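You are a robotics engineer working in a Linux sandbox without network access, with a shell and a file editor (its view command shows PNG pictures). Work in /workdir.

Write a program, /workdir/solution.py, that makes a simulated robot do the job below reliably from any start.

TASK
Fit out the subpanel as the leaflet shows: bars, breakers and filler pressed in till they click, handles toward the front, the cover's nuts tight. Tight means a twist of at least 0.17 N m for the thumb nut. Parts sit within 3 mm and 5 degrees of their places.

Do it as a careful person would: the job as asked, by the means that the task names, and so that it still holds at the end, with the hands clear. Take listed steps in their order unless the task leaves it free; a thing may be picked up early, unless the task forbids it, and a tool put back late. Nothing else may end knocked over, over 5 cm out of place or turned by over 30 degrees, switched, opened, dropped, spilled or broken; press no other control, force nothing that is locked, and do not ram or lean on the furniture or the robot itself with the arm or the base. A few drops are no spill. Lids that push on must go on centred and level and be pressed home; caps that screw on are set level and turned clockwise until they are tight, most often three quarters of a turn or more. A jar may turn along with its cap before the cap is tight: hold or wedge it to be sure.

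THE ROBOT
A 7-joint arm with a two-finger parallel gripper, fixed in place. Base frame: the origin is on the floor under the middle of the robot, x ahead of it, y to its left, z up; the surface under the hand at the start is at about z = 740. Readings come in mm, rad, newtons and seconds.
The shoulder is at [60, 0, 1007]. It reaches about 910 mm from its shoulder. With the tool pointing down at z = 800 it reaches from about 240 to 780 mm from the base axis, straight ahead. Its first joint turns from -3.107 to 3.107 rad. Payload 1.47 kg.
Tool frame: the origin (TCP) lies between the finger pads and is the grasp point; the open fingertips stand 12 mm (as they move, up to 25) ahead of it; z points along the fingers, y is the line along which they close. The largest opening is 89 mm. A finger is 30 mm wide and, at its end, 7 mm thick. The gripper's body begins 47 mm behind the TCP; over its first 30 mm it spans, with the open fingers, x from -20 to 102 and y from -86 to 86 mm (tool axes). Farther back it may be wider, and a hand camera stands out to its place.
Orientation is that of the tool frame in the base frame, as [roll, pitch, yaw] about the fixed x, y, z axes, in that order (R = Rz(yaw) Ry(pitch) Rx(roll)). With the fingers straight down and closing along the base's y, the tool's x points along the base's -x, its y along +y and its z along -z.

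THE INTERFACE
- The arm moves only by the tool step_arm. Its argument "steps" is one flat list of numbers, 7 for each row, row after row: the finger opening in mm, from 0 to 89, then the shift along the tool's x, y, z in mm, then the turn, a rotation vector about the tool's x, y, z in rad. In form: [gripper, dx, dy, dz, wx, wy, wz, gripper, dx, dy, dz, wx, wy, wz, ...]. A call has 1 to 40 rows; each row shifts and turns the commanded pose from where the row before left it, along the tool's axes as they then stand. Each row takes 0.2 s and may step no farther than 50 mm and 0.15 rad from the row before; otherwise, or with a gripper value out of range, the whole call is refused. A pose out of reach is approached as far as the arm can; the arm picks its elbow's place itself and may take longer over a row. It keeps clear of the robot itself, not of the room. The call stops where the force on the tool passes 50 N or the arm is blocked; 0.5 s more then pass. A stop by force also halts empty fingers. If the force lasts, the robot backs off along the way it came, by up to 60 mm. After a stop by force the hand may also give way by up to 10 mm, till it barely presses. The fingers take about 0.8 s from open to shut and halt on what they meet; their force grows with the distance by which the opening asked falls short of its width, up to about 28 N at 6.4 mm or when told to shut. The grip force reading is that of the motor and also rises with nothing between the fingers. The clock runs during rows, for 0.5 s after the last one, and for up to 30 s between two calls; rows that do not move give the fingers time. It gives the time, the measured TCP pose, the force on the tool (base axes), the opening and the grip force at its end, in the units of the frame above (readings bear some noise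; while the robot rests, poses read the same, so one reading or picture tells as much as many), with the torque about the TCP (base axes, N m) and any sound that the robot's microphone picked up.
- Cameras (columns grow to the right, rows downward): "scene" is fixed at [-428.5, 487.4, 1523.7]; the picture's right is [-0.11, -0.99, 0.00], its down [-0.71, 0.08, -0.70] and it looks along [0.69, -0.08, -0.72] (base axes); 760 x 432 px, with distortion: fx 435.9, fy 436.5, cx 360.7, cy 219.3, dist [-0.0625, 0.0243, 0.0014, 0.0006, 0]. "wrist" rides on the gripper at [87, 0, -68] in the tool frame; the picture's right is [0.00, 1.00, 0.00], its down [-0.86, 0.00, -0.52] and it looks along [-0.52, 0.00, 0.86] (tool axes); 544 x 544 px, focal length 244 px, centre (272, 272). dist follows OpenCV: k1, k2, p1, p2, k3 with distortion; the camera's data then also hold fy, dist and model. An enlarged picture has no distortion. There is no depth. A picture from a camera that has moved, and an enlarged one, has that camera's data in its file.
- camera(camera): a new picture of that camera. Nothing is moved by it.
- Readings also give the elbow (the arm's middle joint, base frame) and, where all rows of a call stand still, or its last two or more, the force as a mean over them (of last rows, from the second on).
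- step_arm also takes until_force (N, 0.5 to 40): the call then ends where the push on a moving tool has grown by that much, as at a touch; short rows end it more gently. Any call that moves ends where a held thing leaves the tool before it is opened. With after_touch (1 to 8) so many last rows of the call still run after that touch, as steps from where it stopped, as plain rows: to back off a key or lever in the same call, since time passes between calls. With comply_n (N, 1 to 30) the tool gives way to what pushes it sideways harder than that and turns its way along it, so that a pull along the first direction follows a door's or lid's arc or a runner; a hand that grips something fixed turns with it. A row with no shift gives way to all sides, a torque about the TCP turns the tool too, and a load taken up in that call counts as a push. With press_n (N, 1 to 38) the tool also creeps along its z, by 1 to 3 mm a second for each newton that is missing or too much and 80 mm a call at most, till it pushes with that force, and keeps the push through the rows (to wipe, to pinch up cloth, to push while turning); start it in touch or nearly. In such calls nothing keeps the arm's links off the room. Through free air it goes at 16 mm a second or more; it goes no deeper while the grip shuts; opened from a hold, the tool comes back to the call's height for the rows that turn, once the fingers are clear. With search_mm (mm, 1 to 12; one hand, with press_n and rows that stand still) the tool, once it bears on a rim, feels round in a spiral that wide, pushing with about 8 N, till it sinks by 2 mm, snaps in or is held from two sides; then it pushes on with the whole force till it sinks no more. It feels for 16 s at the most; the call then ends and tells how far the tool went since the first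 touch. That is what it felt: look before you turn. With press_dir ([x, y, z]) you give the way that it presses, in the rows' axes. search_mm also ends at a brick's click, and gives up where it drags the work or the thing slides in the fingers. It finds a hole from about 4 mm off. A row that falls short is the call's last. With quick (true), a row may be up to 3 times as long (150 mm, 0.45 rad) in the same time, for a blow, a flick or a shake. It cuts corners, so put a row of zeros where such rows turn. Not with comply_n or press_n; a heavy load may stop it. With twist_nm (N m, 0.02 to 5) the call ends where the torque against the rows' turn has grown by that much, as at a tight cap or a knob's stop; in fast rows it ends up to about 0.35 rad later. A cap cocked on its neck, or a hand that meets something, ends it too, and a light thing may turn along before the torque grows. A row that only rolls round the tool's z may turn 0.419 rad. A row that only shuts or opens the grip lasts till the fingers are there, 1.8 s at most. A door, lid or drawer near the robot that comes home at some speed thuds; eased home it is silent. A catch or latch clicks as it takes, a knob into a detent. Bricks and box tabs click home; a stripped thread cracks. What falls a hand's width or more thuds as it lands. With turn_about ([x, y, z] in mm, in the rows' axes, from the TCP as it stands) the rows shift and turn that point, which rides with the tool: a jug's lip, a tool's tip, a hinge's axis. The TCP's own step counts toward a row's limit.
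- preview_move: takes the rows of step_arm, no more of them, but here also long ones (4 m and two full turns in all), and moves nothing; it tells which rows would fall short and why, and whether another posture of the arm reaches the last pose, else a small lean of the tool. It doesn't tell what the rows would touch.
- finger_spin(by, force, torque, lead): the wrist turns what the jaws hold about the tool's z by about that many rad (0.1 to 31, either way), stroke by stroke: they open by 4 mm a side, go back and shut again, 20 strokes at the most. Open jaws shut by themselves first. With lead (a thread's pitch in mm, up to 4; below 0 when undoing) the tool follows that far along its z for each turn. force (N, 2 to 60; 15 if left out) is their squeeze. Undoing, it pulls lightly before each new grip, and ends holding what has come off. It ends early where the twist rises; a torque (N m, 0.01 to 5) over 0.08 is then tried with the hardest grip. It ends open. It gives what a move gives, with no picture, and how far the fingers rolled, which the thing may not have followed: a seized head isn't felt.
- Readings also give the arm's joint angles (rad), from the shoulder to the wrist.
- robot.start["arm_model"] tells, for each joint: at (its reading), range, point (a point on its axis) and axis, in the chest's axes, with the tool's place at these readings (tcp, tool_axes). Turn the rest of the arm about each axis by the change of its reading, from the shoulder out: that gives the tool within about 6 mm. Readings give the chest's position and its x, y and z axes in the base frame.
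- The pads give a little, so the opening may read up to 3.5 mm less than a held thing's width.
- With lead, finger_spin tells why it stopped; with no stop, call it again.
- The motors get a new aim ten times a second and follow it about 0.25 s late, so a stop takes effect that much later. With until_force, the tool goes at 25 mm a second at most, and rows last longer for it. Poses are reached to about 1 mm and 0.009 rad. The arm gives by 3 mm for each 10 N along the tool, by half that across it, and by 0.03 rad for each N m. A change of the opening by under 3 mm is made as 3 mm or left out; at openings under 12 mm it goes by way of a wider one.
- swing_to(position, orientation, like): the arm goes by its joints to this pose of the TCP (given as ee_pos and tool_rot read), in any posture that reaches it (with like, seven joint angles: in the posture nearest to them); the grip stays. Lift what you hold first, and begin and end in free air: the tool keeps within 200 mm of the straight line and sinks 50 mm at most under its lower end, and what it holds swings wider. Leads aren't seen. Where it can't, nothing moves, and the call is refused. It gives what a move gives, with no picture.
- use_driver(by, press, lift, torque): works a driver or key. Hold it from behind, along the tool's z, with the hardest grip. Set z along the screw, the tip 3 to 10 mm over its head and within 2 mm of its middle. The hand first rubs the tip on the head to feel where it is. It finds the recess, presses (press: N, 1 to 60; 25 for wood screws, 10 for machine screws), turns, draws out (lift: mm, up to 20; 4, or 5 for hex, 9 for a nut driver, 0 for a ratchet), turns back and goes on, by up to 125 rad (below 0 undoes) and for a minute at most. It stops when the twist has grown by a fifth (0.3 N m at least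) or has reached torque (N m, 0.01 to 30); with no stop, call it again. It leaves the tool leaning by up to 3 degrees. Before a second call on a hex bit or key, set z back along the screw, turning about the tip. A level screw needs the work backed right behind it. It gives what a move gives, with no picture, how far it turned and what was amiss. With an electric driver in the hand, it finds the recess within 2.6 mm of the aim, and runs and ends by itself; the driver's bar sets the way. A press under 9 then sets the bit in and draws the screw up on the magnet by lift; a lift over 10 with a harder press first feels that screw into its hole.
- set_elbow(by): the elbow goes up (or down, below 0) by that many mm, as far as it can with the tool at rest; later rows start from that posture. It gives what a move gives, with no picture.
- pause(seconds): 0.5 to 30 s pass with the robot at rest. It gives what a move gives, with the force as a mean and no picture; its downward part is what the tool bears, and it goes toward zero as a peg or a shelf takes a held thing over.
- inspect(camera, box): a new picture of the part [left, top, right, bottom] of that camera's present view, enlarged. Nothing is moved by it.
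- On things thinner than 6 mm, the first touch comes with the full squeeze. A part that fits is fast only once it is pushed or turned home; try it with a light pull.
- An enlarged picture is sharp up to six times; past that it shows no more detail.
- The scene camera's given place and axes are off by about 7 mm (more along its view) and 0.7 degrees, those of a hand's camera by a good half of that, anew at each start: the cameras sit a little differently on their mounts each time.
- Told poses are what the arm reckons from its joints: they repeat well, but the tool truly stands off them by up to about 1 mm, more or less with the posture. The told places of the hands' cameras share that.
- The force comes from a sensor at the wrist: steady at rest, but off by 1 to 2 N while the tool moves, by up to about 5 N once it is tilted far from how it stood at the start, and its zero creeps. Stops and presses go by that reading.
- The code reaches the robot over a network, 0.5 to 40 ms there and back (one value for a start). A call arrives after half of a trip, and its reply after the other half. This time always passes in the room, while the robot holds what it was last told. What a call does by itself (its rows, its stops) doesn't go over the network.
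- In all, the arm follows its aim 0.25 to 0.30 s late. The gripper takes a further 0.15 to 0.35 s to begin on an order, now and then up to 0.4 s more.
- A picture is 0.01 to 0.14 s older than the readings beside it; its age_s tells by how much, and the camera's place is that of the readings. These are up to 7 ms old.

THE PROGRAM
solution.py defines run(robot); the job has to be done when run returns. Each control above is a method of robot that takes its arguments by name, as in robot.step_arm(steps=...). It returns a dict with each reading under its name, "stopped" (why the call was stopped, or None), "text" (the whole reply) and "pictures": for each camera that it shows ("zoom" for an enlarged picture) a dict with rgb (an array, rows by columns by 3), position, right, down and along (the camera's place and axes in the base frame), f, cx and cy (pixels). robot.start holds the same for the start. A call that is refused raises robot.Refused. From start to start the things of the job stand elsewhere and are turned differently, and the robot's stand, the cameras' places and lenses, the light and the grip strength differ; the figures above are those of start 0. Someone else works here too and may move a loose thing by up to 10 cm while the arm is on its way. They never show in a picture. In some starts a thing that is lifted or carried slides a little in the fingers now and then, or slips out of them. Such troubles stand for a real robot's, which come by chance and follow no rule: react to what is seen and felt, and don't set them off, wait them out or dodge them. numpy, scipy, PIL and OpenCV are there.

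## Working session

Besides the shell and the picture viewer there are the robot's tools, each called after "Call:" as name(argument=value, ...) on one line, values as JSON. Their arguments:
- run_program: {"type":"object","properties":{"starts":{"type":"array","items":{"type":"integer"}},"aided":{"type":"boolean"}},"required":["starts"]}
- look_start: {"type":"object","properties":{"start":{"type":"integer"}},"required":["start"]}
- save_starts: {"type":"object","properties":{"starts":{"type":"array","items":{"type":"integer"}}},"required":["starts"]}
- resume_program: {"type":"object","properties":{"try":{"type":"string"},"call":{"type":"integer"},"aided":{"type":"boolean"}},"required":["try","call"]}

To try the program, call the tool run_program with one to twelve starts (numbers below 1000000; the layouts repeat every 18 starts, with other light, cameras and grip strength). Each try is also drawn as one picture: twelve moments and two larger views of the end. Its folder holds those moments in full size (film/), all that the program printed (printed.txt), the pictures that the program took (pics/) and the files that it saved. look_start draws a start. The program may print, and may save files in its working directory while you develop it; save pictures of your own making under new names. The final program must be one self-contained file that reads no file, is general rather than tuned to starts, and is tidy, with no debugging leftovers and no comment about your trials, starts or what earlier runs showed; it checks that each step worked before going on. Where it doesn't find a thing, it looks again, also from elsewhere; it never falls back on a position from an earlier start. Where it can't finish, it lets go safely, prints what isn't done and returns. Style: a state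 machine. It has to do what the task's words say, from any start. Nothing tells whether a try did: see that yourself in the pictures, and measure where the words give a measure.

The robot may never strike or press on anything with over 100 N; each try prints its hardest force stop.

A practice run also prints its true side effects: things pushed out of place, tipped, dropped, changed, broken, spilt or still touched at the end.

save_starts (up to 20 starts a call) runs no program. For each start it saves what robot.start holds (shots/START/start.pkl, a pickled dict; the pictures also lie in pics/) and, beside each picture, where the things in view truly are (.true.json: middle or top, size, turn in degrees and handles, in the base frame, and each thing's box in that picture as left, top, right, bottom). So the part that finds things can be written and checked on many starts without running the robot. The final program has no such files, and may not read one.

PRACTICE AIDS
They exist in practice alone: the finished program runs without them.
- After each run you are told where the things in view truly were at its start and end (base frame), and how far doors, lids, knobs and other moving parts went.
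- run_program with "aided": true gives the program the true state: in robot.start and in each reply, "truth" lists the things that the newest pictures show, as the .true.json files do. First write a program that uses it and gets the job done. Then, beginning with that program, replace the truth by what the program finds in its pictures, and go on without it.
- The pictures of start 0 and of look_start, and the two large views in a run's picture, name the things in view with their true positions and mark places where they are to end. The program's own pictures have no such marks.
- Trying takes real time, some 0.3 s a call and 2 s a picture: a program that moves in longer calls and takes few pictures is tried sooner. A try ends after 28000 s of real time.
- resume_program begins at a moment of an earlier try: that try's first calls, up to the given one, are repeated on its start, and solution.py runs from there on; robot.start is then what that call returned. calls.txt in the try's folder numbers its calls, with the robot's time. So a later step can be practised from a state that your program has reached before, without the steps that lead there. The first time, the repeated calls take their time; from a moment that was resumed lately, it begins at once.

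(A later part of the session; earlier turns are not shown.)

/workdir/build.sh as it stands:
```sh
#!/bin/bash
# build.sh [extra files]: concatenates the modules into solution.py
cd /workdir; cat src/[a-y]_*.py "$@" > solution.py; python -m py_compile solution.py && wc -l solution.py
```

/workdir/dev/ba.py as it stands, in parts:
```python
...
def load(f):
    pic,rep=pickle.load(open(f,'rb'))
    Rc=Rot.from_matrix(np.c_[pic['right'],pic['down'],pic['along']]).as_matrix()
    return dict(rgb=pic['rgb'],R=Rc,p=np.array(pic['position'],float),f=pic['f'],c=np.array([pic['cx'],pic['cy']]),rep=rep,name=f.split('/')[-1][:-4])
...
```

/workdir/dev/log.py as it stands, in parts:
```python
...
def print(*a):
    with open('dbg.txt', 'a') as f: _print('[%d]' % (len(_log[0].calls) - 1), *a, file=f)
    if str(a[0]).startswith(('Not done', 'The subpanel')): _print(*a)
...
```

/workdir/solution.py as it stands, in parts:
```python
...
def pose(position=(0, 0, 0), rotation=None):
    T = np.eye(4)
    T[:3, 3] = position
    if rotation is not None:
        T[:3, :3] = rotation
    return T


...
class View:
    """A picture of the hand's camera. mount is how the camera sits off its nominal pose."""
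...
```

```bash
cd /workdir; cat src/f_seek.py; cat src/e_scene.py
```

```text
# ---------------------------------------------------------------- finding a part that lies anyhow

SURE, LIKELY = 0.18, 0.08   # scores of a thing that is sought


class Clue:
    """What a view shows that the known solids, or an earlier view from the same place, don't account for."""

    HEADINGS = np.arange(8) * np.pi / 8

    def __init__(self, view, solids, before=None):
        self.view = view
        known = view.blank()
        for shape, T in solids:
            view.draw(known, T, shape)
        free = ~view.hand_mask(3) & (cv2.dilate(known, np.ones((5, 5), np.uint8)) == 0)
        if before is None:
            strange, old = 1 - view.wood, [view.blank()] * len(self.HEADINGS)
        else:
            logs = self.aligned(before)
            brightest, darkest = cv2.dilate(logs, np.ones((3, 3))), cv2.erode(logs, np.ones((3, 3)))
            change = np.maximum(view.logs - brightest, darkest - view.logs)
            strange = ramp(change.max(2), 0.03, 0.15) * (1 - view.wood)
            old = [cv2.dilate(np.uint8(edges), np.ones((5, 5), np.uint8)) for edges in self.edges(logs, 0.7, 0.45)]
        self.strange = np.float32(np.pad((1.5 * strange - 0.5) * free, 1)[:-2, :-2])
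        free &= cv2.dilate(np.float32(strange), np.ones((7, 7))) > 0.4
        self.distances = np.array([cv2.distanceTransform(np.uint8(~(edges & free & (gone == 0))), cv2.DIST_L2, 3)
                                   for edges, gone in zip(self.edges(view.logs, 1.0, 0.3), old)]).clip(0, 1e3)
        self.distances[:, 0, 0] = 1e3

    def aligned(self, before):
        """The earlier picture, shifted and brightened to match."""
        view = self.view
        middle = apply(view.camera, EZ * (view.camera[2, 3] - BENCH_Z - 35) / -view.camera[2, 2])
        square = middle + rectangle(both(80), both(80), 0)
        warp = cv2.getPerspectiveTransform(*(np.float32(v.project(square)) for v in (before, view)))
        logs = cv2.warpPerspective(before.logs, warp, tuple(view.size), borderMode=cv2.BORDER_REPLICATE)
        return logs + np.median(view.logs - logs, axis=(0, 1))

    def edges(self, logs, threshold, tolerance):
        """For each heading, the pixels with an edge that runs about that way and stands out of the grain."""
        logs = cv2.GaussianBlur(logs, (0, 0), 1.0)
        dx, dy = (cv2.Sobel(logs, cv2.CV_32F, *order) * 1000 for order in ((1, 0), (0, 1)))
        grain = max(35, np.median(np.hypot(dx, dy).max(2)))
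        found = cv2.Canny(np.int16(dx), np.int16(dy), 2 * threshold * grain, 4 * threshold * grain, L2gradient=True) > 0
        angle = np.arctan2(-2 * (dx * dy).sum(2), (dy ** 2 - dx ** 2).sum(2)) / 2
        return [found & (np.cos(2 * (angle - way)) > np.cos(2 * tolerance)) for way in self.HEADINGS]

    def cells(self, local):
        """The rows and columns of points in the camera's frame; 0, 0 for those out of the picture."""
        pixels = self.view.pixels(local)
        column, row = np.moveaxis(np.int32(pixels + 0.5) * self.view.inside(pixels)[..., None], -1, 0)
        return row, column

    def merit(self, shape, rotations, middles, width):
        """How well each of many poses of a shape explains the clue, if its edges may be a width off."""
        to_camera = inverse(self.view.camera)
        R, t = np.float32(to_camera[:3, :3] @ rotations).swapaxes(1, 2), np.float32(apply(to_camera, middles))[:, None]
        i, inner = shape.sparse
        points, tangents, left, right = (np.float32(v) @ R for v in (
            shape.points[i] - shape.middle, shape.tangents[i], shape.left[i], shape.right[i]))
        points += t
        points[..., 2] = np.maximum(points[..., 2], 40)
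        a, b = (np.einsum('nki,nki->nk', points, normals) < 0 for normals in (left, right))
        along = tangents[..., :2] - points[..., :2] * (tangents[..., 2:] / points[..., 2:])
        ways = np.int32(np.arctan2(along[..., 1], along[..., 0]) * 8 / np.pi + 16.5) % 8
        miss = self.distances[(ways, *self.cells(points))] * points[..., 2] / (self.view.f * width)
        weights = np.where(a & b, 0.6, a | b) * np.minimum(np.hypot(along[..., 0], along[..., 1]), 1.3)
        edges = (weights * (1 / (1 + miss ** 2) - 0.1)).mean(1)
        return 2 * edges + 0.3 * self.strange[self.cells(np.float32(inner) @ R + t)].mean(1)


def likely_poses(shape, clues, centre, reach, floor, random, count=12000):
    """Random rotations, and middles round a centre where the clues suggest a thing of this size; or None."""
    cell = 4.0
    grid = np.stack(np.meshgrid(steps(reach, cell), steps(reach, cell), np.arange(0, 120, cell), indexing='ij'), -1)
    grid += (*centre[:2], floor)
    if shape is SHAPES['panel cover']:
        angles = np.c_[random.uniform(-np.pi, np.pi, 4 * count), random.normal(size=(4 * count, 2)) * 0.15]
        return Rotation.from_euler('zyx', angles).as_matrix(), random.choice(grid.reshape(-1, 3), 4 * count)
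    seen = np.sort([clue.strange[clue.cells(apply(inverse(clue.view.camera), grid))] for clue in clues], axis=0)
    volume = ndimage.gaussian_filter(seen[:-1].mean(0), min(shape.radius, 50) / cell / 4, mode='constant')
    if volume.max() < 0.2:
        return None
    best = np.argsort(-volume.ravel())[:int(min(shape.radius, 60) ** 2 / 2)]
    return Rotation.random(count, random_state=random).as_matrix(), random.choice(grid.reshape(-1, 3)[best], count)


def search_poses(shape, clues, rotations, middles, floor, random):
    """Distinct poses that explain the clues, the best first: many random ones climb, and ever fewer are kept."""
    def merits(rotations, middles, width):
        sunk = floor - (rotations[:, 2] @ (shape.corners - shape.middle).T).min(1) - middles[:, 2]
        return sum(clue.merit(shape, rotations, middles, width) for clue in clues) - ramp(sunk, 3, 30)

    for width, keep, rounds in ((7, 2000, 12), (4.5, 600, 30), (3, 200, 50), (1.8, 80, 80)):
        merit = merits(rotations, middles, width)
        best = np.argsort(-merit)[:keep]
        rotations, middles, merit = rotations[best], middles[best], merit[best]
        for _ in range(rounds):
            change = random.normal(size=(keep, 6)) * width * random.uniform(0.15, 1, (keep, 1))
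            turned = Rotation.from_rotvec(change[:, 3:] * 1.5 / min(shape.radius, 80)).as_matrix() @ rotations
            shifted = middles + change[:, :3] * 0.7
            tried = merits(turned, shifted, width)
            better = tried > merit
            rotations[better], middles[better], merit[better] = turned[better], shifted[better], tried[better]
    found = []
    for i in np.argsort(-merit):
        T = pose(middles[i], rotations[i]) @ shift(*-shape.middle)
        if all(np.abs(apply(T, shape.corners) - apply(other, shape.corners)).max() > 7 for other in found):
            found.append(T)
    return found


def squared(thing, floor):
    """The thing, set squarely on the bench if it lies nearly so. A nut's spin is chosen so that its y is level."""
    R = thing.pose[:3, :3]
    if thing.kind == 'thumb nut':
        R = R @ turn(EZ * heading(R[2]))[:3, :3]
    T = pose(thing.middle, R) @ shift(*-thing.shape.middle)
    axis = max([*R.T, *-R.T], key=lambda axis: axis[2])
    square = pose(thing.middle, turn(np.cross(axis, EZ))[:3, :3] @ R) @ shift(*-thing.shape.middle)
    height = lowest(thing.shape, square) - floor
    if axis[2] > np.cos(np.arctan(2.5 / thing.shape.radius)) and abs(height) < 2:
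        T = moved(square, -EZ * height)
    return Thing(thing.kind, T)


def seek(kinds, clues, centre, reach, floor, solids, random):
    """The thing of one of some kinds that lies anyhow within reach of a centre and explains the clues best:
    a score, and the thing or None."""
    views, found = [clue.view for clue in clues], [(0.0, None)]
    for kind in kinds:
        shape = SHAPES[kind]
        guesses = likely_poses(shape, clues, centre, reach, floor, random) if len(clues) > 1 else None
        for T in search_poses(shape, clues, *guesses, floor, random)[:10] if guesses else []:
            others = near(apply(T, shape.middle), solids, 130)
            thing = max(twins(Thing(kind, T)), key=lambda twin: likeness(twin, views, others))
            thing.pose, fit = fit_free(*thing.solid, views, others)
            merit = np.mean([clue.merit(shape, thing.pose[None, :3, :3], thing.middle[None], 1.8) for clue in clues])
            found.append((fit.support * merit * (0.3 + likeness(thing, views, others)), thing))
    SEEN[:] = sorted(found, key=lambda f: -f[0]); print('  seek', kinds, [(round(s, 2), t.middle.round(), t.pose[2, :3].round(2)) for s, t in SEEN[:3] if t][:2])  #dbg
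    score, thing = max(found, key=lambda option: option[0])
    return score, thing and squared(thing, floor)
SEEN = []  #dbg


# ---------------------------------------------------------------- finding the parts

@dataclass(eq=False)
class Thing:
    kind: str
    pose: np.ndarray

    @property
    def shape(self):
        return SHAPES[self.kind]

    @property
    def solid(self):
        return self.shape, self.pose

    @property
    def middle(self):
        return apply(self.pose, self.shape.middle)

    @property
    def upright(self):
        return self.pose[2, 2] > 0.5

    def rests_at(self, height):
        """Whether the thing lies squarely on a level surface at this height."""
        return np.abs(self.pose[2, :3]).max() > 0.9999 and abs(lowest(*self.solid) - height) < 3.5


def rested(kind, rotation, height=0.0):
    """The pose of a thing so turned, with its middle over the origin and its lowest point at height."""
    middle = apply(rotation, SHAPES[kind].middle)
    return moved(rotation, (-middle[0], -middle[1], height - lowest(SHAPES[kind], rotation)))


def rests(kind):
    """The ways in which a thing lies, leaving out its twins."""
    if kind == 'panel cover':
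        return [rested(kind, np.eye(4), height) for height in (COVER_STAND, 0)]
    tips = [np.zeros(3)]
    if 'breaker' in kind:
        tips += [EY * np.pi / 2]
    if kind == 'terminal bar':
        tips += [EX * np.pi / 2]
    return [rested(kind, turn(tip)) for tip in tips]


def family(kind):
    """The kinds that have the same shape as this one."""
    return [other for other, shape in SHAPES.items() if np.allclose(shape.high, SHAPES[kind].high)]


def twins(thing):
    """The thing, and the same thing the other way round, which fills the same room."""
    if thing.kind in ('thumb nut', 'filler plate'):
        return [thing]
    middle = thing.shape.pieces[0].corners.mean(0)
    half_turn = shift(*middle) @ turn((EY if thing.kind == 'terminal bar' else EZ) * np.pi) @ shift(*-middle)
    return [thing, Thing(thing.kind, thing.pose @ half_turn)]


def near(middle, solids, distance):
    """The solids whose surface may come within a distance of a point."""
    return [(shape, T) for shape, T in solids
            if shape.distance(apply(inverse(T), middle)[None])[0] < distance]


def glimpses(thing, points, normals, views, others):
    """For each view, how well it shows each of some points on a thing, and their colours."""
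    for view in views:
        sight = apply(inverse(thing.pose), view.camera[:3, 3]) - points
        distance = np.linalg.norm(sight, axis=1)
        weights = np.maximum((sight * normals).sum(1) / distance - 0.2, 0) * view.f / distance
        weights[weights > 0] *= view.shows(*thing.solid, points[weights > 0], others)
        colours = sample(view.colours, view.project(apply(thing.pose, points))[None])[0]
        colours[:, 0] += SHADE * (1 - normals @ thing.pose[2, :3])
        yield weights, colours


def paint_match(thing, views, others):
    """How well the thing's paints show where they should, from 0 to 1."""
    scores = []
    for paint, (points, normals) in thing.shape.swatches.items():
        total, weight = 0.5, 2.0
        for weights, colours in glimpses(thing, points, normals, views, others):
            total, weight = total + weights @ PAINTS[paint](*colours.T), weight + weights.sum()
        scores.append(total / weight)
    return float(np.mean(scores))


def screw_match(bar, views, others):
    """How well a bar's top shows the even beat of its screws, from 0 to 1."""
    xs = np.arange(-35.5, 36)
    points = np.array([(x, y, 18.2) for x in xs for y in both(1.5)])
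    wave = np.exp(2j * np.pi * points[:, 0] / SCREW_PITCH)
    total, weight = 0.01, 0.02
    for weights, colours in glimpses(bar, points, np.tile(EZ, (len(points), 1)), views, others):
        if np.mean(weights > 0) > 0.9:
            ripple = colours - ndimage.uniform_filter1d(colours, 24, axis=0)
            beat = np.linalg.norm(wave @ ripple) / len(wave)
            total, weight = total + weights.mean() * ramp(beat, 0.01, 0.035), weight + weights.mean()
    return total / weight


def likeness(thing, views, others):
    return (screw_match if thing.kind == 'terminal bar' else paint_match)(thing, views, others)


def identify(guess, kinds, views, others, reach=5.0):
    """Which of some kinds fills the room of a guess, and which way round; with its edges' fit."""
    others = near(guess.middle, others, 130)
    for reach in (reach, 2.5):
        options = [twin for kind in kinds for twin in twins(Thing(kind, guess.pose))]
        guess = max(options, key=lambda thing: likeness(thing, views, others))
        guess.pose, fit = fit_resting(*guess.solid, views, others, reach)
    return guess, fit


def confirmed(thing, fit, views, others):
    """Whether the views bear out that the thing is there."""
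    paint = paint_match(thing, views, near(thing.middle, others, 130))
    return fit.support > 0.55 or (fit.support > 0.28 and fit.support * paint > 0.165)


def has_gone(thing, views, others):
    """Whether the views have the thing's place in sight, but not the thing."""
    fit = fit_resting(*thing.solid, views, near(thing.middle, others, 130), 4.0)[1]
    if fit.support < 0.33: print('   other', thing.kind, round(fit.support, 2), round(fit.seen))  #dbg
    return fit.seen > 25 and fit.support < 0.2


def surroundings(thing, margin=12):
    """Points round a thing, for a picture of it."""
    shape = thing.shape
    return apply(thing.pose, list(itertools.product(*zip(shape.low - margin, shape.high + margin))))


class BenchMap:
    """Where some views show bare bench, as a raster in the panel frame."""

    CELL, XS, YS = 2.5, (-620, 720), (-330, 340)

    def __init__(self, panel, views):
        self.panel, self.views = panel, views
        self.local = plan_grid(np.eye(4), self.XS, self.YS, self.CELL)
        self.bare = self.bare_at(3.0)

    def bare_at(self, height):
        """How freely the views see the bench through each cell of a level plane."""
        pixels = [view.project(apply(self.panel, self.local + EZ * height)) for view in self.views]
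        seen = np.array([sample(np.float32(~view.hand_mask(6)), p) > 0.99 for view, p in zip(self.views, pixels)])
        wood = np.array([sample(view.wood, p) for view, p in zip(self.views, pixels)]) * seen
        return np.float32(0.65 * wood.max(0) + 0.35 * wood.sum(0) / np.maximum(seen.sum(0), 1))

    def footprint(self, shape, T):
        """The cells under a shape at T."""
        cells = np.zeros(self.bare.shape, np.uint8)
        for piece in shape.pieces:
            corners = (apply(inverse(self.panel) @ T, piece.corners)[:, :2] - (self.XS[0], self.YS[0])) / self.CELL
            cv2.fillConvexPoly(cells, cv2.convexHull(np.int32(corners * 8)), 1, shift=3)
        return cells > 0

    def matches(self, shape, rest, most=12):
        """Poses at which the shape's footprint is covered and has bare bench round it."""
        half = int(shape.radius / self.CELL) + 4
        best, yaws = np.full(self.bare.shape, -1.0), np.zeros(self.bare.shape)
        padded = np.pad(self.bare_at(apply(rest, shape.pieces[0].corners)[:, 2].max()), half)
        for yaw in np.arange(0, 360, 6) * DEG:
            inside = np.zeros((2 * half + 1,) * 2, np.uint8)
            for piece in shape.pieces:
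                corners = apply(turn(EZ * yaw) @ rest, piece.corners)[:, :2] / self.CELL + half
                cv2.fillConvexPoly(inside, cv2.convexHull(np.int32(np.round(corners * 8))), 1, shift=3)
            ring = cv2.dilate(inside, np.ones((5, 5), np.uint8)) - inside
            inside = cv2.erode(inside, cv2.getStructuringElement(cv2.MORPH_CROSS, (3, 3)))
            score = cv2.matchTemplate(padded, np.float32(ring / ring.sum() - inside / inside.sum()), cv2.TM_CCORR)
            yaws[score > best] = yaw
            best = np.maximum(best, score)
        rows, columns = np.nonzero((best == ndimage.maximum_filter(best, 9)) & (best > 0.4))
        return [(best[i], self.panel @ flat(*self.local[i], yaws[i]) @ rest)
                for i in sorted(zip(rows, columns), key=lambda i: -best[i])[:most]]

    def bench(self, solids):
        """The cells of the bench, and those that some solids account for."""
        known = np.any([ndimage.binary_dilation(self.footprint(*solid), iterations=4) for solid in solids], axis=0)
        return ndimage.binary_closing((self.bare > 0.6) | known, np.ones((3, 3)), iterations=6), known

    def depths(self, cells):
        """How far each cell lies within a region."""
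        return cv2.distanceTransform(np.uint8(np.pad(cells, 1)), cv2.DIST_L2, 3)[1:-1, 1:-1] * self.CELL

    def clearings(self, solids):
        """Points of the bench, each with its distance from what is neither bare nor a solid, and from the edge."""
        bench = self.bench(solids)[0]
        widths, inland = self.depths(bench & ~self.leftovers(solids)), self.depths(ndimage.binary_fill_holes(bench))
        return (apply(self.panel, self.local[::6, ::6].reshape(-1, 3)),
                widths[::6, ::6].ravel(), inland[::6, ::6].ravel())

    def leftovers(self, solids):
        """The cells of the bench that are neither bare nor accounted for."""
        bench, known = self.bench(solids)
        return ndimage.binary_opening(ndimage.binary_fill_holes(bench) & ~known & (self.bare < 0.4), np.ones((3, 3)))

    def oddities(self, solids):
        """The middle of each patch of leftovers."""
        labels, count = ndimage.label(self.leftovers(solids))
        return [apply(self.panel, self.local[labels == label].mean(0)) for label in range(1, count + 1)]

    def boards(self):
        """The boards that lean behind the work, each as a wedge that is sure to hold it."""
        x, y = self.local[..., 0], self.local[..., 1]
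        covered = ndimage.binary_fill_holes((self.bare < 0.5) & (y > 118) & (y < 290))
        labels, count = ndimage.label(ndimage.binary_opening(covered, np.ones((7, 7))))
        wedges = []
        for cells in (labels == label for label in range(1, count + 1)):
            columns = np.flatnonzero(cells[(y[:, 0] > 235) & (y[:, 0] < 260)].any(0))
            if len(columns) * self.CELL < 120:
                continue
            front = np.c_[x[0, columns], y[cells[:, columns].argmax(0), 0]]
            lines = [np.polyfit(*front[[i, i + len(front) // 3]].T, 1) for i in range(0, len(front) // 2, 3)]
            slope, height = max(lines, key=lambda line: (abs(np.polyval(line, front[:, 0]) - front[:, 1]) < 4).sum())
            if abs(slope) < 0.5:
                left, right = front[[0, -1], 0]
                wedges.append((board_shape((right - left) * np.hypot(1, slope)),
                               self.panel @ flat(left, height + slope * left, 0, np.arctan(slope))))
        return wedges


def silhouette_gain(solid, views, explained):
    """How much more than bare bench the shape would account for in the views, in mm^2."""
    gain = 0.0
    for view, done in zip(views, explained):
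        fresh = (view.draw(view.blank(), solid[1], solid[0]) > 0) & (done == 0)
        distance = apply(inverse(view.camera), solid[1][:3, 3])[2]
        gain += (1 - 2 * view.wood[fresh]).sum() * (distance / view.f) ** 2
    return gain


def find_things(bench, wanted, fixed):
    """As many of the wanted kinds as the map's views show, among fixed solids."""
    wanted, found, views = list(wanted), [], bench.views
    explained = [np.uint8(view.hand_mask()) for view in views]
    for view, done in zip(views, explained):
        for shape, T in fixed:
            view.draw(done, T, shape)
    guesses = [(Thing(kind, T), score) for kind in dict.fromkeys(family(kind)[0] for kind in wanted)
               for rest in rests(kind) for score, T in bench.matches(SHAPES[kind], rest)]
    guesses.sort(key=lambda guess: -guess[1] ** 2 * silhouette_gain(guess[0].solid, views, explained))
    taken = np.any([bench.footprint(*solid) for solid in fixed], axis=0)
    for guess, _ in guesses:
        if not set(family(guess.kind)) & set(wanted) or taken[bench.footprint(*guess.solid)].mean() > 0.25:
            continue
        closest = sorted(views, key=lambda view: np.linalg.norm(view.camera[:3, 3] - guess.middle))[:5]
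        others = fixed + [thing.solid for thing in found]
        thing, fit = identify(guess, family(guess.kind), closest, others, 10 if guess.kind == 'panel cover' else 5)
        if thing.kind in wanted and confirmed(thing, fit, closest, others):
            found.append(thing)
            wanted.remove(thing.kind)
            taken |= bench.footprint(*thing.solid)
    return found
```

```bash
cd /workdir; cat > dev/oldbox.py <<'E'
"""oldbox.py RUN CALLS...: appends to /tmp/res.py the box views of those calls as OLD (call -> View)"""
import sys,pickle,base64,numpy as np
L=pickle.load(open(f'/workdir/runs/{sys.argv[1]}/log.pkl','rb'))
out=[]
for c in map(int,sys.argv[2:]):
    rep=L[c][2]; p=next(iter(rep['pictures'].values()))
    out.append((base64.b64encode(p['rgb'].tobytes()).decode(),float(p['f']),float(p['cx']),float(p['cy']),list(map(float,L[c-1][2]['ee_pos'])),list(map(float,L[c-1][2]['tool_rot'])),float(L[c-1][2]['finger_gap'])))
open('/tmp/res.py','a').write(f'''
import base64
def OLD(mount):
    return [View(dict(rgb=cv2.imdecode(np.frombuffer(base64.b64decode(b), np.uint8), 1), f=f, cx=cx, cy=cy), pose(p, Rotation.from_euler('xyz', r).as_matrix()), g, mount) for b, f, cx, cy, p, r, g in {out!r}]
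''')
E
python dev/mkres.py 032_start61 0 "j.box_before = OLD(arm.mount); j.choose0 = j.choose; j.choose = lambda: j.choose0() if len(j.todo) > 10 else None"; python dev/oldbox.py 034_start61 38 41 44 47; ./build.sh dev/log.py /tmp/res.py; ls -la solution.py
```

```text
resume at 0
2482 solution.py
-rw-r--r-- 1 agent agent 2338355 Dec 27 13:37 solution.py
```

Call:
resume_program(try="032_start61", call=101)

```text
start 61: the program ran to its end; ended at 1494 s after 798 calls; force stops 0; side effects: none; picture: runs/037_start61/film.png
truly, at the start (base frame, mm): panel cover middle [191.0, 584.0, 769.0], turned 34.0 degrees; terminal bar middle [271.0, 284.0, 745.0], turned -100.0 degrees; terminal bar middle [405.0, 185.0, 749.0], turned -53.0 degrees; double breaker middle [735.0, 44.0, 765.0], turned -149.0 degrees; arc fault breaker middle [558.0, 177.0, 774.0], turned -56.0 degrees; single breaker middle [705.0, 222.0, 774.0], turned -53.0 degrees; ground fault breaker middle [620.0, 13.0, 774.0], turned -64.0 degrees; single breaker middle [634.0, 155.0, 774.0], turned -18.0 degrees; arc fault breaker middle [640.0, 285.0, 774.0], turned -67.0 degrees; filler plate middle [355.0, 254.0, 750.0], turned 128.0 degrees; thumb nut middle [453.0, 130.0, 747.0], turned -33.0 degrees; thumb nut middle [497.0, 108.0, 747.0], turned -14.0 degrees
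truly, at the end (base frame, mm): panel cover middle [191.0, 584.0, 769.0], turned 34.0 degrees; terminal bar middle [442.0, 293.0, 771.0], turned 135.0 degrees; terminal bar middle [364.0, 371.0, 771.0], turned 135.0 degrees; double breaker middle [735.0, 44.0, 765.0], turned -149.0 degrees; arc fault breaker middle [558.0, 177.0, 774.0], turned -56.0 degrees; single breaker middle [705.0, 222.0, 774.0], turned -53.0 degrees; ground fault breaker middle [620.0, 13.0, 774.0], turned -64.0 degrees; single breaker middle [634.0, 155.0, 774.0], turned -18.0 degrees; arc fault breaker middle [640.0, 285.0, 774.0], turned -67.0 degrees; filler plate middle [355.0, 254.0, 750.0], turned 128.0 degrees; thumb nut middle [453.0, 130.0, 747.0], turned -33.0 degrees; thumb nut middle [497.0, 108.0, 747.0], turned -14.0 degrees; subpanel leaflet middle [553.0, 690.0, 873.0], turned -36.0 degrees
cpu 355 calls 799 pics 174
```

```bash
cd /workdir; cut -c1-200 runs/037_start61/dbg.txt | grep -v "hover\|  line\|other" | head -90
```

```text
[43] survey 9 2 11 of 12 ['terminal bar']
[56]   seek ['terminal bar'] [(np.float64(0.44), array([359., 348., 760.]), array([ 0.  , -1.  , -0.05])), (np.float64(0.44), array([359., 348., 760.]), array([ 0.  , -1.  , -0.04]))]
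[57] plan terminal bar [ 22.61 -22.64   0.  ] from [-43.4  -79.96  19.51] lean [0, 0] 0 0 False
[66]   touch -0.41173411410579774 [-0.2  0.   0.2]
[68]   dragged [-66.12 -72.03  49.24] [ 0.1 -0.9  1.3] stopped in row 4: the force on the tool changed by as much as was asked; the commanded pose now lies on the row's line, as far along as the tool 
[98] survey 9 2 11 of 12 ['terminal bar']
[111]   seek ['terminal bar'] [(np.float64(0.37), array([360., 348., 760.]), array([-0.01,  1.  , -0.05])), (np.float64(0.37), array([360., 348., 760.]), array([-0.01,  1.  , -0.05]))]
[112] plan terminal bar [ 22.61 -22.64   0.  ] from [-42.56 -78.98  19.25] lean [0, 0] 0 0 False
[121]   touch 0.17478291530562728 [-0.3 -0.3  0.2]
[123]   dragged [-61.81 -71.67  49.44] [ 0.1 -0.3 -0.1] stopped in row 7: the force on the tool changed by as much as was asked; the commanded pose now lies on the row's line, as far along as the tool
[153] survey 9 2 11 of 12 ['terminal bar']
[166]   seek ['terminal bar'] [(np.float64(0.39), array([362., 347., 760.]), array([ 0.  , -1.  , -0.06])), (np.float64(0.39), array([362., 347., 760.]), array([ 0.  , -1.  , -0.07]))]
[167] plan terminal bar [ 22.61 -22.64   0.  ] from [-40.51 -78.41  19.79] lean [0, 0] 0 0 False
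[176]   touch -0.6181214788988427 [-0.4 -0.1  0. ]
[178]   dragged [-60.61 -66.79  49.14] [-0.1 -1.4  1.9] stopped in row 7: the force on the tool changed by as much as was asked; the commanded pose now lies on the row's line, as far along as the tool
[208] survey 9 2 11 of 12 ['terminal bar']
[221]   seek ['terminal bar'] [(np.float64(0.37), array([364., 346., 760.]), array([ 0.01, -0.99, -0.11])), (np.float64(0.37), array([364., 346., 760.]), array([ 0.  , -0.99, -0.11]))]
[222] plan terminal bar [ 22.61 -22.64   0.  ] from [-38.1  -77.82  19.3 ] lean [0, 0] 0 0 False
[226]   touch -0.7364491366822676 [-0.6 -0.6  1.2]
[228]   dragged [-62.38 -64.32  49.44] [-0.4 -0.7  1.8] stopped in row 6: the force on the tool changed by as much as was asked; the commanded pose now lies on the row's line, as far along as the tool
[258] survey 9 2 11 of 12 ['terminal bar']
[271]   seek ['terminal bar'] [(np.float64(0.38), array([366., 344., 760.]), array([ 0.  , -1.  , -0.09])), (np.float64(0.37), array([366., 344., 760.]), array([ 0.  , -1.  , -0.09]))]
[272] plan terminal bar [ 21.2  -21.23   0.  ] from [-35.59 -77.34  19.98] lean [0, 0] 0 0 False
[281]   touch -0.6912115742858305 [-0.4 -0.1  0.8]
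[283]   dragged [-54.45 -70.39  49.14] [-1.  -2.1  4.1] stopped in row 9: the force on the tool changed by as much as was asked; the commanded pose now lies on the row's line, as far along as the tool
[313] survey 9 2 11 of 12 ['terminal bar']
[326]   seek ['terminal bar'] [(np.float64(0.34), array([369., 342., 760.]), array([ 0.01, -1.  , -0.08])), (np.float64(0.34), array([369., 342., 760.]), array([-0.01,  1.  , -0.08]))]
[327] plan terminal bar [ 12.72 -12.74   0.  ] from [-31.92 -77.25  19.51] lean [0, 0] 0 0 False
[336]   touch -0.15491916220014446 [-0.6 -0.1  0.7]
[338]   dragged [-39.18 -66.99  49.34] [-3.9  0.6  6.5] None
[368] survey 9 2 11 of 12 ['terminal bar']
[381]   seek ['terminal bar'] [(np.float64(0.36), array([371., 339., 760.]), array([-0.  , -1.  , -0.07])), (np.float64(0.36), array([371., 339., 760.]), array([-0.  , -1.  , -0.07]))]
[382] plan terminal bar [ 14.13 -14.15   0.  ] from [-27.9  -77.38  20.13] lean [0, 0] 0 0 False
[387]   touch -1.1178339431809263 [-1.  -0.1  0.9]
[389]   dragged [-52.69 -72.3   49.54] [-0.2 -0.6  1.7] stopped in row 7: the force on the tool changed by as much as was asked; the commanded pose now lies on the row's line, as far along as the tool
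[419] survey 9 2 11 of 12 ['terminal bar']
[432]   seek ['terminal bar'] [(np.float64(0.39), array([373., 338., 760.]), array([-0.  ,  1.  , -0.06])), (np.float64(0.39), array([373., 338., 760.]), array([-0.  ,  1.  , -0.06]))]
[433] plan terminal bar [ 14.13 -14.15   0.  ] from [-26.   -77.3   19.36] lean [0, 0] 0 0 False
[442]   touch -0.30673419579159145 [-1.3 -0.1  1. ]
[444]   dragged [-46.61 -69.75  49.44] [-3.5  0.9  6.9] None
[474] survey 9 2 11 of 12 ['terminal bar']
[487]   seek ['terminal bar'] [(np.float64(0.38), array([377., 333., 760.]), array([-0.  ,  1.  , -0.07])), (np.float64(0.38), array([377., 333., 760.]), array([-0.  ,  1.  , -0.07]))]
[488] plan terminal bar [ 14.13 -14.15   0.  ] from [-20.15 -77.47  19.82] lean [0, 0] 0 0 False
[497]   touch -0.7882672932352079 [-0.8 -0.1  1. ]
[499]   dragged [-40.67 -70.74  49.14] [-3.3  1.3  7.1] None
[529] survey 9 2 11 of 12 ['terminal bar']
[542]   seek ['terminal bar'] [(np.float64(0.37), array([381., 329., 760.]), array([ 0.  ,  1.  , -0.07])), (np.float64(0.36), array([381., 329., 760.]), array([ 0.  ,  1.  , -0.07]))]
[543] plan terminal bar [ 7.07 -7.08  0.  ] from [-14.04 -77.37  20.03] lean [0, 0] 0 0 False
[552]   touch -0.11507615696814355 [-0.7 -0.1  0.8]
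[554]   dragged [-40.17 -70.95  49.54] [-2.5  1.1  6. ] None
[584] survey 9 2 11 of 12 ['terminal bar']
[597]   seek ['terminal bar'] [(np.float64(0.42), array([383., 327., 760.]), array([-0.  ,  1.  , -0.08])), (np.float64(0.42), array([383., 327., 760.]), array([-0.  ,  1.  , -0.08]))]
[598] plan terminal bar (array([ 484., -150.,    5.]), array([-0.,  1.,  0.])) from [-10.9  -77.46  19.58] lean [-5, 0] 80 86 False
[607]   take [-0.88 -0.17  0.68] [-0.08 -3.22 -0.33] 80.1 [-0.9 -0.3  3.4] [ 0.75  0.27  0.04  2.34 -0.02  0.45  0.02]
[608]   carry 96 2 [-0.9  0.5 -0.  -0.8  0.   0.4  0.7]
[612]   set down 0.26411948044813016 [-0.5  0.5  1.2] [-0.1   0.77 -0.02  1.54  0.01  0.83  0.67]
[623] study terminal bar [-0.  1.  0.] [ 0.84 -0.26 -0.09] 0.73 [0.97, 0.03]
[623] plan terminal bar (array([ 299., -112.,    5.]), array([-0.,  1., -0.])) from [ 475.78 -149.59    4.91] lean [0, 0] 18 32 False
[632]   take [0.12 0.33 0.57] [-3.6  -1.99  4.49] 17.9 [-0.1 -0.1  0.4] [-0.1   0.74 -0.01  1.56  0.01  0.83  2.23]
[633]   inland [42.87 21.47 -0.  ]
[634]   carry 84 2 [ 0.2 -0.5  0.   0.8  0.  -0.3 -0.8]
[638]   set down 2.4804521812607163 [-0.4 -0.1  0.5] [ 0.16  0.45 -0.    2.05  0.    0.64  1.47]
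[649] study terminal bar [-0.  1. -0.] [ 0.32  1.1  -0.31] 0.75 [0.96, 0.03]
[649] plan terminal bar (array([ 475., -150.,    0.]), array([0., 0., 1.])) from [ 294.44 -119.      4.69] lean [15, -59] 80 89 False
[663]   take [0.1  0.18 0.45] [1.11 0.2  5.67] 80.1 [-0.8  0.1  0.6] [ 0.32  0.38 -0.13  2.32  0.34  0.19  2.76]
[664]   carry 96 4 [-0.9  0.7  0.3 -0.9  0.9  0.9 -5.1]
[670]   set down 1.2119724525670108 [-0.4  0.1  1.3] [-0.52  0.98  0.1   1.4   0.98  1.26 -2.33]
[681] study terminal bar [0. 0. 1.] [-0.72 -3.3  -1.47] 0.74 [0.99, 0.5]
[681] plan terminal bar final from [ 476.83 -152.85    7.43] lean [0, 0] 10 28 False
[693]   take [ 0.45  0.11 -0.  ] [-0.59  2.   -0.87] 9.9 [-0.7  0.4  0.2] [-0.11  0.74 -0.    1.56  0.    0.85  0.15]
[694]   inland [31.95 35.15 -0.  ]
[695]   carry 96 2 [ 0.9 -0.6  0.   0.8 -0.  -0.3 -1.7]
[699]   slide -0.3
[703]   bears [-1.11  0.34 -0.42] [-0.8  2.6  0.4] 0
[704]   press 22 0 0 [-55.45 -58.94  54.44] [-7.5 -5.3 22.6] 9.9
[705]   press 29 1 0 [-55.81 -59.43  53.24] [-10.   -6.9  27.2] 9.9
[722]   check [-0.1   1.22 -0.24] 0.68 605
[722] Done: left terminal bar
[729] study terminal bar [-0.  1. -0.] [-0.17 -0.08 -1.32] 0.73 [0.97, 0.03]
[729] plan terminal bar (array([ 475., -150.,    0.]), array([ 0., -0.,  1.])) from [ -60.09 -187.      3.36] lean [-60, 14] 80 89 False
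[740]   take [-0.63 -0.53 -0.1 ] [-2.3   3.15 -6.57] 80.1 [-0.9  0.7  0.2] [ 1.43  0.33  0.04  2.59 -1.38  1.09  2.89]
[741]   inland [22.23 29.96 -0.  ]
[742]   carry 96 5 [-1.6  0.4  0.  -0.8  1.5 -0.4 -0.6]
[749]   set down -0.07659685403552885 [-0.9  0.3  0.9] [-0.2   0.66  0.02  1.79  0.35  0.58  1.9 ]
[760] study terminal bar [ 0. -0.  1.] [-3.3  -3.13 -1.05] 0.69 [0.99, 0.5]
[760] plan terminal bar final from [ 474.89 -154.55    7.85] lean [0, 0] 10 28 False
[768]   take [-0.71 -0.14  0.5 ] [-3.58 -4.01 -3.91] 9.9 [-0.7  0.6  0.1] [-0.1   0.73 -0.02  1.58  0.02  0.83  0.66]
[769]   inland [34.85 35.42 -0.  ]
[770]   carry 96 2 [ 0.7 -0.5 -0.   0.8 -0.  -0.3  0.7]
[774]   slide -0.0
```

```bash
cd /workdir; python /tmp/txt.py 037_start61 67 68 69 338 | cut -c1-900; grep -n "BOX = " -B3 -A22 src/b_models.py; grep -n "def finger_shape" -A22 src/*.py; ls runs/037_start61/film | head -20
```

```text
67 step_arm {'press_n': 6, 'press_dir': [0.001999998666666933, -0.001592649731182057, 0.9999967317307427]}
time_s: 249.6
ee_pos: [345.6, 373.4, 789.8]
tool_rot: [3.14, 0.002, 0.789]
wrist_force: [-1.7, -2.4, 5.9]
mean force: [-1.76, -2.26, 5.89]
moment: [-0.03, 0.05, 0.02]
finger_gap: 0.0
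finger_force: 22.2
joint angles: [0.908, 0.291, 0.01, 2.238, -0.009, 0.613, 0.136]
elbow: [142.0, 106.0, 1272.0]
joints allow a turn about the tool's z of: [3.491, -3.84]
chest position: [-0.0, -0.2, 1006.9]
chest axes: [[1.0, 0.0, 0.0001], [0.0, 1.0, 0.0001], [-0.0001, -0.0001, 1.0]]

68 step_arm {'press_n': 6, 'until_force': 15}
time_s: 250.9
ee_pos: [348.2, 369.7, 789.6]
tool_rot: [-3.142, 0.002, 0.782]
wrist_force: [0.1, -0.9, 1.3]
moment: [0.01, -0.04, 0.0]
finger_gap: 0.0
finger_force: 20.7
joint angles: [0.899, 0.288, 0.01, 2.243, -0.005, 0.611, 0.131]
elbow: [143.1, 104.7, 1273.0]
joints allow a turn about the tool's z of: [3.491, -3.84]
chest position: [0.1, -0.1, 1006.9]
chest axes: [[1.0, 0.0, 0.0], [0.0, 1.0, 0.0], [0.0, 0.0, 1.0]]
stopped in row 4: the force on the tool changed by as much as was asked; the commanded pose now lies on the row's line, as far along as the tool got

69 step_arm {'press_n': 1.5, 'press_dir': [0.0019999986666669337, -0.00040734558424890006, 0.999997917035285]}
time_s: 252.4
ee_pos: [348.0, 370.2, 789.6]
tool_rot: [-3.142, 0.0, 0.784]
wrist_force: [-0.6, -1.1, 2.2]
mean force: [-0.43, -0.95, 1.67]
moment: [0.03, -0.03, 0.01]
finger_gap: 0.0
finger_force: 21.9
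joint angles: [0.899, 0.288, 0.01, 2.243, -0.005, 0.609, 0.131]
elbow: [143.1, 104.7, 1273.0]
joints allow a turn about the tool's z of: [3.491, -3.84]
chest position: [0.1, -0.1, 1006.9]
chest axes: [[1.0, 0.0, 0.0], [0.0, 1.0, 0.0], [0.0, 0.0, 1.0]]

338 step_arm {'press_n': 6, 'until_force': 15}
time_s: 756.3
ee_pos: [370.8, 354.2, 789.7]
tool_rot: [-3.14, 0.002, 0.782]
wrist_force: [-3.9, 0.6, 6.5]
moment: [-0.01, 0.05, 0.0]
finger_gap: 0.0
finger_force: 21.9
joint angles: [0.864, 0.295, -0.012, 2.236, 0.009, 0.614, 0.063]
elbow: [147.9, 102.2, 1272.2]
joints allow a turn about the tool's z of: [3.665, -3.84]
chest position: [-0.0, -0.1, 1006.9]
chest axes: [[1.0, 0.0, 0.0001], [0.0, 1.0, 0.0], [-0.0001, 0.0, 1.0]]

98-    'filler plate': filler_shape(),
99-    'panel cover': cover_shape(),
100-}
101:BOX = box_shape()
102-STAND = Shape([block(both(165), both(120), (0, COVER_STAND))])
103-
104-# ---------------------------------------------------------------- the hand
105-
106-OPEN = 89.0
107-CAMERA_PITCH = 0.5435
108-CAMERA = shift(86.5, 0.0, -67.5) @ turn(-EY * CAMERA_PITCH) @ turn(EZ * np.pi / 2)
109-
110-
111-def tip_reach(opening):
112-    """How far the fingertips stand ahead of the TCP; the fingers swing on 55 mm links."""
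113-    return float(np.sqrt(55 ** 2 - (opening / 2 - 9) ** 2) - 29.5)
114-
115-
116-@lru_cache(maxsize=None)
117-def finger_shape(opening):
118-    """The pad, its rib, the inner link and the bent outer link of each finger."""
119-    y, z = opening / 2, tip_reach(opening)
120-    swing = np.arcsin((y - 9) / 55)
121-    bend = [(35 + r * np.sin(swing + a), r * np.cos(swing + a) - 90.5) for r, a in ((58, 0.38), (56, 0.5))]
122-    links = ([(y + 4, z - 38), (y + 15, z - 38), (y + 33, z - 58), (35, -90), (min(y + 3, 13), -72), (y + 3, z - 48)],
123-             [(y + 26, z - 54), (y + 33, z - 58), *bend, (42, -92)])
src/b_models.py:117:def finger_shape(opening):
src/b_models.py-118-    """The pad, its rib, the inner link and the bent outer link of each finger."""
src/b_models.py-119-    y, z = opening / 2, tip_reach(opening)
src/b_models.py-120-    swing = np.arcsin((y - 9) / 55)
src/b_models.py-121-    bend = [(35 + r * np.sin(swing + a), r * np.cos(swing + a) - 90.5) for r, a in ((58, 0.38), (56, 0.5))]
src/b_models.py-122-    links = ([(y + 4, z - 38), (y + 15, z - 38), (y + 33, z - 58), (35, -90), (min(y + 3, 13), -72), (y + 3, z - 48)],
src/b_models.py-123-             [(y + 26, z - 54), (y + 33, z - 58), *bend, (42, -92)])
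src/b_models.py-124-    pieces = []
src/b_models.py-125-    for s in both(1):
src/b_models.py-126-        pieces += [block(both(15), (s * y, s * (y + 7)), (z - 38, z)),
src/b_models.py-127-                   block(both(9), (s * (y + 6), s * (y + 13.5)), (z - 40, z - 7))]
src/b_models.py-128-        pieces += [prism(both(x), [(s * a, b) for a, b in link]) for x, link in zip((13, 6.5), links)]
src/b_models.py-129-    return Shape(pieces)
src/b_models.py-130-
src/b_models.py-131-
src/b_models.py-132-PALM = Shape([
src/b_models.py-133-    Piece([(s * x, t * y, z) for s in both(1) for t in both(1)
src/b_models.py-134-           for x, y, z in ((19, 48, -47), (38, 52, -120), (40, 44, -150))]),
src/b_models.py-135-    block((-66, -25), both(22), (-130, -82)),
src/b_models.py-136-    Piece([(x, y, z) for y in both(24) for x, z in ((72, -72), (101, -53), (116, -80), (86, -100))]),
src/b_models.py-137-    Piece([(x, y, z) for y in both(8) for x, z in ((35, -128), (35, -108), (90, -95), (85, -80))]),
src/b_models.py-138-])
src/b_models.py-139-
00_131s.png
01_166s.png
02_196s.png
03_278s.png
04_362s.png
05_446s.png
06_579s.png
07_684s.png
08_845s.png
09_1043s.png
10_1227s.png
11_1494s.png
```

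```bash
cd /workdir; sed -n 1,100p src/b_models.py; python dev/calls.py 037_start61 57 70 | cut -c1-200
```

```text
# ---------------------------------------------------------------- the things of the job

BENCH_Z = 740.0
SLOT_PITCH, SLOT_Y, PAN_Z, SEAT_Z = 25.4, 26.5, 21.0, 22.0
HOLDER_X, HOLDER_Y = 55.0, -60.0
STUD_X, STUD_Y, STUD_Z, RIM_Z = 124.0, -10.0, 83.0, 70.0
SHOULDER_Z, NOSE_Z, NOSE_LENGTH, BREAKER_LENGTH = 45.5, 57.8, 42.0, 74.0
HANDLE_Y, COVER_STAND, SCREW_PITCH, THREAD_PITCH = -36.0, 18.0, 12.0, 1.0


def slot_x(number):
    return (number - 4.5) * SLOT_PITCH


def breaker_shape(poles, body, handle, button=None):
    """Origin under the middle of the foot; the handle sits toward -y."""
    half = poles * SLOT_PITCH / 2 - 0.35
    end, nose = BREAKER_LENGTH / 2, NOSE_LENGTH / 2
    grip = 5.5 if poles == 1 else 20.0
    pieces = [
        prism(both(half), [(s * y, z) for s in both(1)
                           for y, z in ((end - 1.5, 0), (end, 1.5), (end, SHOULDER_Z))], body),
        prism(both(half), [(s * y, z) for s in both(1)
                           for y, z in ((nose, SHOULDER_Z), (nose, NOSE_Z - 1.2), (nose - 1.2, NOSE_Z))], body),
        block(both(grip - 0.3), (-14.3, -7.7), (NOSE_Z, 67.0), handle)]
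    if button:
        pieces.append(block(both(5.8), (8.3, 15.9), (NOSE_Z, NOSE_Z + 1.6), button))
    xs = (np.arange(poles) - (poles - 1) / 2) * SLOT_PITCH
    marks = [Mark(circle((x, -29.5, SHOULDER_Z + 0.5), 3.7), EZ) for x in xs]
    marks += [Mark(rectangle((x - 2, x + 2), both(end - 1.5), -0.1), -EZ) for x in xs]
    marks += [Mark(circle((s * half, y, z), 2.0, s * EX, 8), s * EX, None, 0.7)
              for s in both(1) for y, z in ((-28.5, 17.7), (28.5, 38.0))]
    return Shape(pieces, marks)


def bar_shape():
    xs = (np.arange(6) - 2.5) * SCREW_PITCH
    marks = [Mark(circle((x, s * 5, 9), 2.5, s * EY, 8), s * EY, 'black', 1.5) for x in xs for s in both(1)]
    marks += [Mark(circle((x, 0, 18.4), 3.4, EZ, 8), EZ) for x in xs]
    return Shape([block(both(40), both(5), (0, 17.8), 'metal')], marks)


def nut_shape():
    head, boss = (Piece(np.vstack([circle((0, 0, z), radius, n=n) for z in zs]), paint)
                  for radius, zs, n, paint in ((12.0, (4.2, 14.3), 16, 'black'), (7.6, (0, 4.2), 12, 'metal')))
    return Shape([head, boss], [Mark(circle((0, 0, z), 3.0), s * EZ, None, 1.5) for s, z in ((1, 14.4), (-1, -0.1))])


def filler_shape():
    return Shape([block(both(12), both(26), (5, 7.3), 'black'), block(both(11.5), both(21.5), (0, 5), 'black'),
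                  block(both(3), both(14), (7.3, 19.6), 'black')], step=2.0)


def cover_shape():
    """Origin under the middle of the sheet."""
    pieces = [block(both(144), both(99), (0, 2), 'grey'),
              block(both(35), (HANDLE_Y - 4, HANDLE_Y + 4), (2, 21.5), 'black')]
    marks = [Mark(rectangle(both(102.2), (4.5, 48.4), 2), EZ),
             Mark(rectangle(both(101.8), (56, 68.7), 2), EZ, 'white'),
             Mark(rectangle(both(50), (-87.3, -57.3), 2), EZ, 'yellow')]
    marks += [Mark(circle((x, STUD_Y, 2), 3.5), EZ, None) for x in both(STUD_X)]
    return Shape(pieces, marks, step=5.0)


def box_shape():
    pieces = [block(both(155), both(109), (0, 12)), block(both(140), both(94), (12, 15)),
              block(both(107.5), (-16, 69), (15, PAN_Z), 'black'),
              block(both(107.5), (-16, -12), (PAN_Z, 35)), block(both(107.5), (65, 69), (PAN_Z, 35))]
    marks = [Mark(rectangle(both(101.6), (-31, -18.7), 15), EZ, 'white', 2.0),
             Mark(rectangle(both(137.7), both(91.9), 69.3), EZ, 'black', 0.7)]
    for s in both(1):
        bracket = (s * 112, s * 138), (STUD_Y - 11.9, STUD_Y + 11.9)
        pieces += [block((s * 138, s * 140), both(94), (15, 69.2)),
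                   block(both(140), (s * 92, s * 94), (15, 69.2)),
                   block(*bracket, (66.5, 68.4)),
                   block((s * STUD_X - 3, s * STUD_X + 3), (STUD_Y - 3, STUD_Y + 3), (68.4, STUD_Z)),
                   block((s * 11.5, s * 98.5), (HOLDER_Y - 8.7, HOLDER_Y + 8.7), (15, PAN_Z), 'black')]
        pieces += [block((s * x, s * (x + 17)), (HOLDER_Y - 8, HOLDER_Y + 8), (PAN_Z, 29)) for x in (12, 81)]
        marks.append(Mark(rectangle(*bracket, 68.4), EZ, 'light', 2.0))
    pieces += [block(slot_x(n) + np.array(both(1)), ys, (PAN_Z, 31))
               for n in range(1, 9) for ys in ((-5, 7.5), (34, 55))]
    return Shape(pieces, marks, step=4.0)


def board_shape(width):
    """Room for a leaning board; origin at the left end of its bottom edge."""
    return Shape([prism((-10, width + 10), [(-4, 0), (-4, 14), (165, 275), (400, 275), (400, 0)])])


SHAPES = {
    'double breaker': breaker_shape(2, 'black', 'red'),
    'single breaker': breaker_shape(1, 'black', 'blue'),
    'arc fault breaker': breaker_shape(1, 'grey', 'black', 'green'),
    'ground fault breaker': breaker_shape(1, 'white', 'black', 'yellow'),
    'terminal bar': bar_shape(),
    'thumb nut': nut_shape(),
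    'filler plate': filler_shape(),
    'panel cover': cover_shape(),
}
57 step_arm {'steps': (1, 89.0, [0.0, 0.0, 0.0, 0.0, 0.0, 0.0])} -> [[495.4, 421.7, 970.0], [-0.3, -0.1, -0.4], 88.9, '']
58 step_arm {'steps': (1, 0.0, [0.0, 0.0, 0.0, 0.0, 0.0, 0.0])} -> [[495.4, 421.8, 970.0], [0.0, -0.2, -0.5], 0.0, '']
59 swing_to {'position': [345.32, 372.45, 890.11], 'like': [0.92, 0.09, -0.0, 2.17, -0.0, 0.89, 0.13]} -> [[345.3, 372.0, 891.0], [0.1, 0.1, -0.4], 0.0, '']
60 step_arm {'steps': (11, 0.0, [0.24, -0.38, 84.89, 0.0, -0.0, -0.0]), 'until_force': 5} -> [[345.9, 372.3, 805.6], [-0.2, 0.0, -0.5], 0.0, '']
61 step_arm {'steps': (1, 0.0, [-0.31, -0.52, -0.51, 0.0, 0.0, -0.0])} -> [[345.0, 372.5, 805.5], [-0.2, -0.2, -0.6], 0.0, '']
62 step_arm {'steps': (1, 0.0, [0.18, 0.26, -0.61, 0.0, 0.0, 0.0])} -> [[344.8, 372.6, 806.5], [0.0, -0.3, -0.6], 0.0, '']
63 step_arm {'steps': (1, 0.0, [0.26, 0.47, 0.38, 0.0, 0.0, 0.0])} -> [[346.0, 372.4, 806.7], [0.2, -0.2, -0.7], 0.0, '']
64 step_arm {'steps': (1, 0.0, [-0.44, -0.52, 0.59, 0.0, 0.0, 0.0])} -> [[345.0, 372.5, 805.4], [0.1, -0.1, -0.4], 0.0, '']
65 step_arm {'steps': (1, 0.0, [0.18, 0.26, -0.71, 0.0, 0.0, 0.0])} -> [[346.0, 372.1, 806.5], [0.1, 0.0, -0.4], 0.0, '']
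66 step_arm {'steps': (11, 0.0, [-0.18, -0.68, 20.39, -0.0, 0.01, 0.0]), 'until_force': 4.0} -> [[345.1, 372.6, 789.7], [-0.2, 0.0, 0.2], 0.0, 'stopped in row 11: the force on the tool changed by as m
67 step_arm {'steps': (4, 0.0, [0.0, 0.0, 0.0, 0.0, 0.0, 0.0]), 'press_n': 6} -> [[345.6, 373.4, 789.8], [-1.7, -2.4, 5.9], 0.0, '']
68 step_arm {'steps': (17, 0.0, [-0.14, 32.0, 0.05, 0.0, 0.0, 0.0]), 'press_n': 6, 'until_force': 15} -> [[348.2, 369.7, 789.6], [0.1, -0.9, 1.3], 0.0, 'stopped in row 4: the force on the tool changed
69 step_arm {'steps': (5, 0.0, [0.0, 0.0, 0.0, 0.0, 0.0, 0.0]), 'press_n': 1.5} -> [[348.0, 370.2, 789.6], [-0.6, -1.1, 2.2], 0.0, '']
70 step_arm {'steps': (3, 0.0, [0.0, -0.0, -100.0, 0.0, 0.0, 0.0])} -> [[347.1, 370.1, 888.6], [-0.1, -0.3, -0.7], 0.0, '']
```

View /workdir/runs/037_start61/film/04_362s.png

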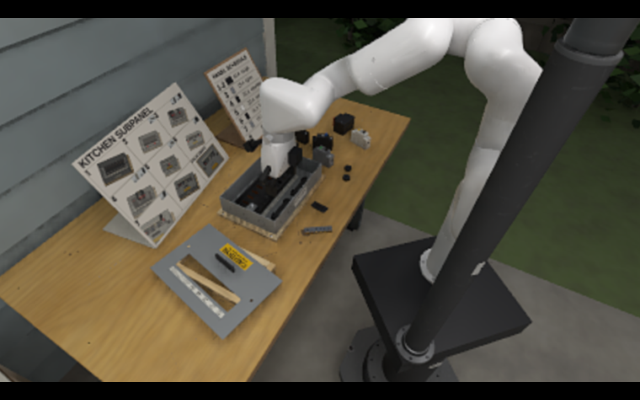

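```bash
cd /workdir; cat > solution.py <<'E'
import numpy as np
def run(robot):
    def bar():
        robot.step_arm(steps=[0,0,0,-45,0,0,0]*3); robot.pause(seconds=.5)
        r = robot.camera(camera='wrist'); s = robot.camera(camera='scene')
        t = [x for x in r['truth'] + s['truth'] if 'bar' in str(x)]
        print([np.round(x.get('middle'), 1).tolist() for x in t][:3])
    def down():
        robot.step_arm(steps=[0,0,0,40,0,0,0]*3)
        robot.step_arm(steps=[0,0,0,2,0,0,0]*12, until_force=4)
    bar()
    for f, step, d in ((6, 2, 1), (14, 2, -1), (14, 2, 1), (25, 2, -1), (25, 2, 1), (14, 8, -1), (3, 2, 1), (3, 8, -1)):
        down()
        a = robot.step_arm(steps=[0]*7*5, press_n=f)
        r = robot.step_arm(steps=[0,0,d*step,0,0,0,0]*(24//step), press_n=f)
        print(f, step, d, a['ee_pos'], r['ee_pos'], r['wrist_force'], r['stopped'])
        robot.step_arm(steps=[0]*7*5, press_n=1.5)
        bar()
E
```

```text
(no output)
```

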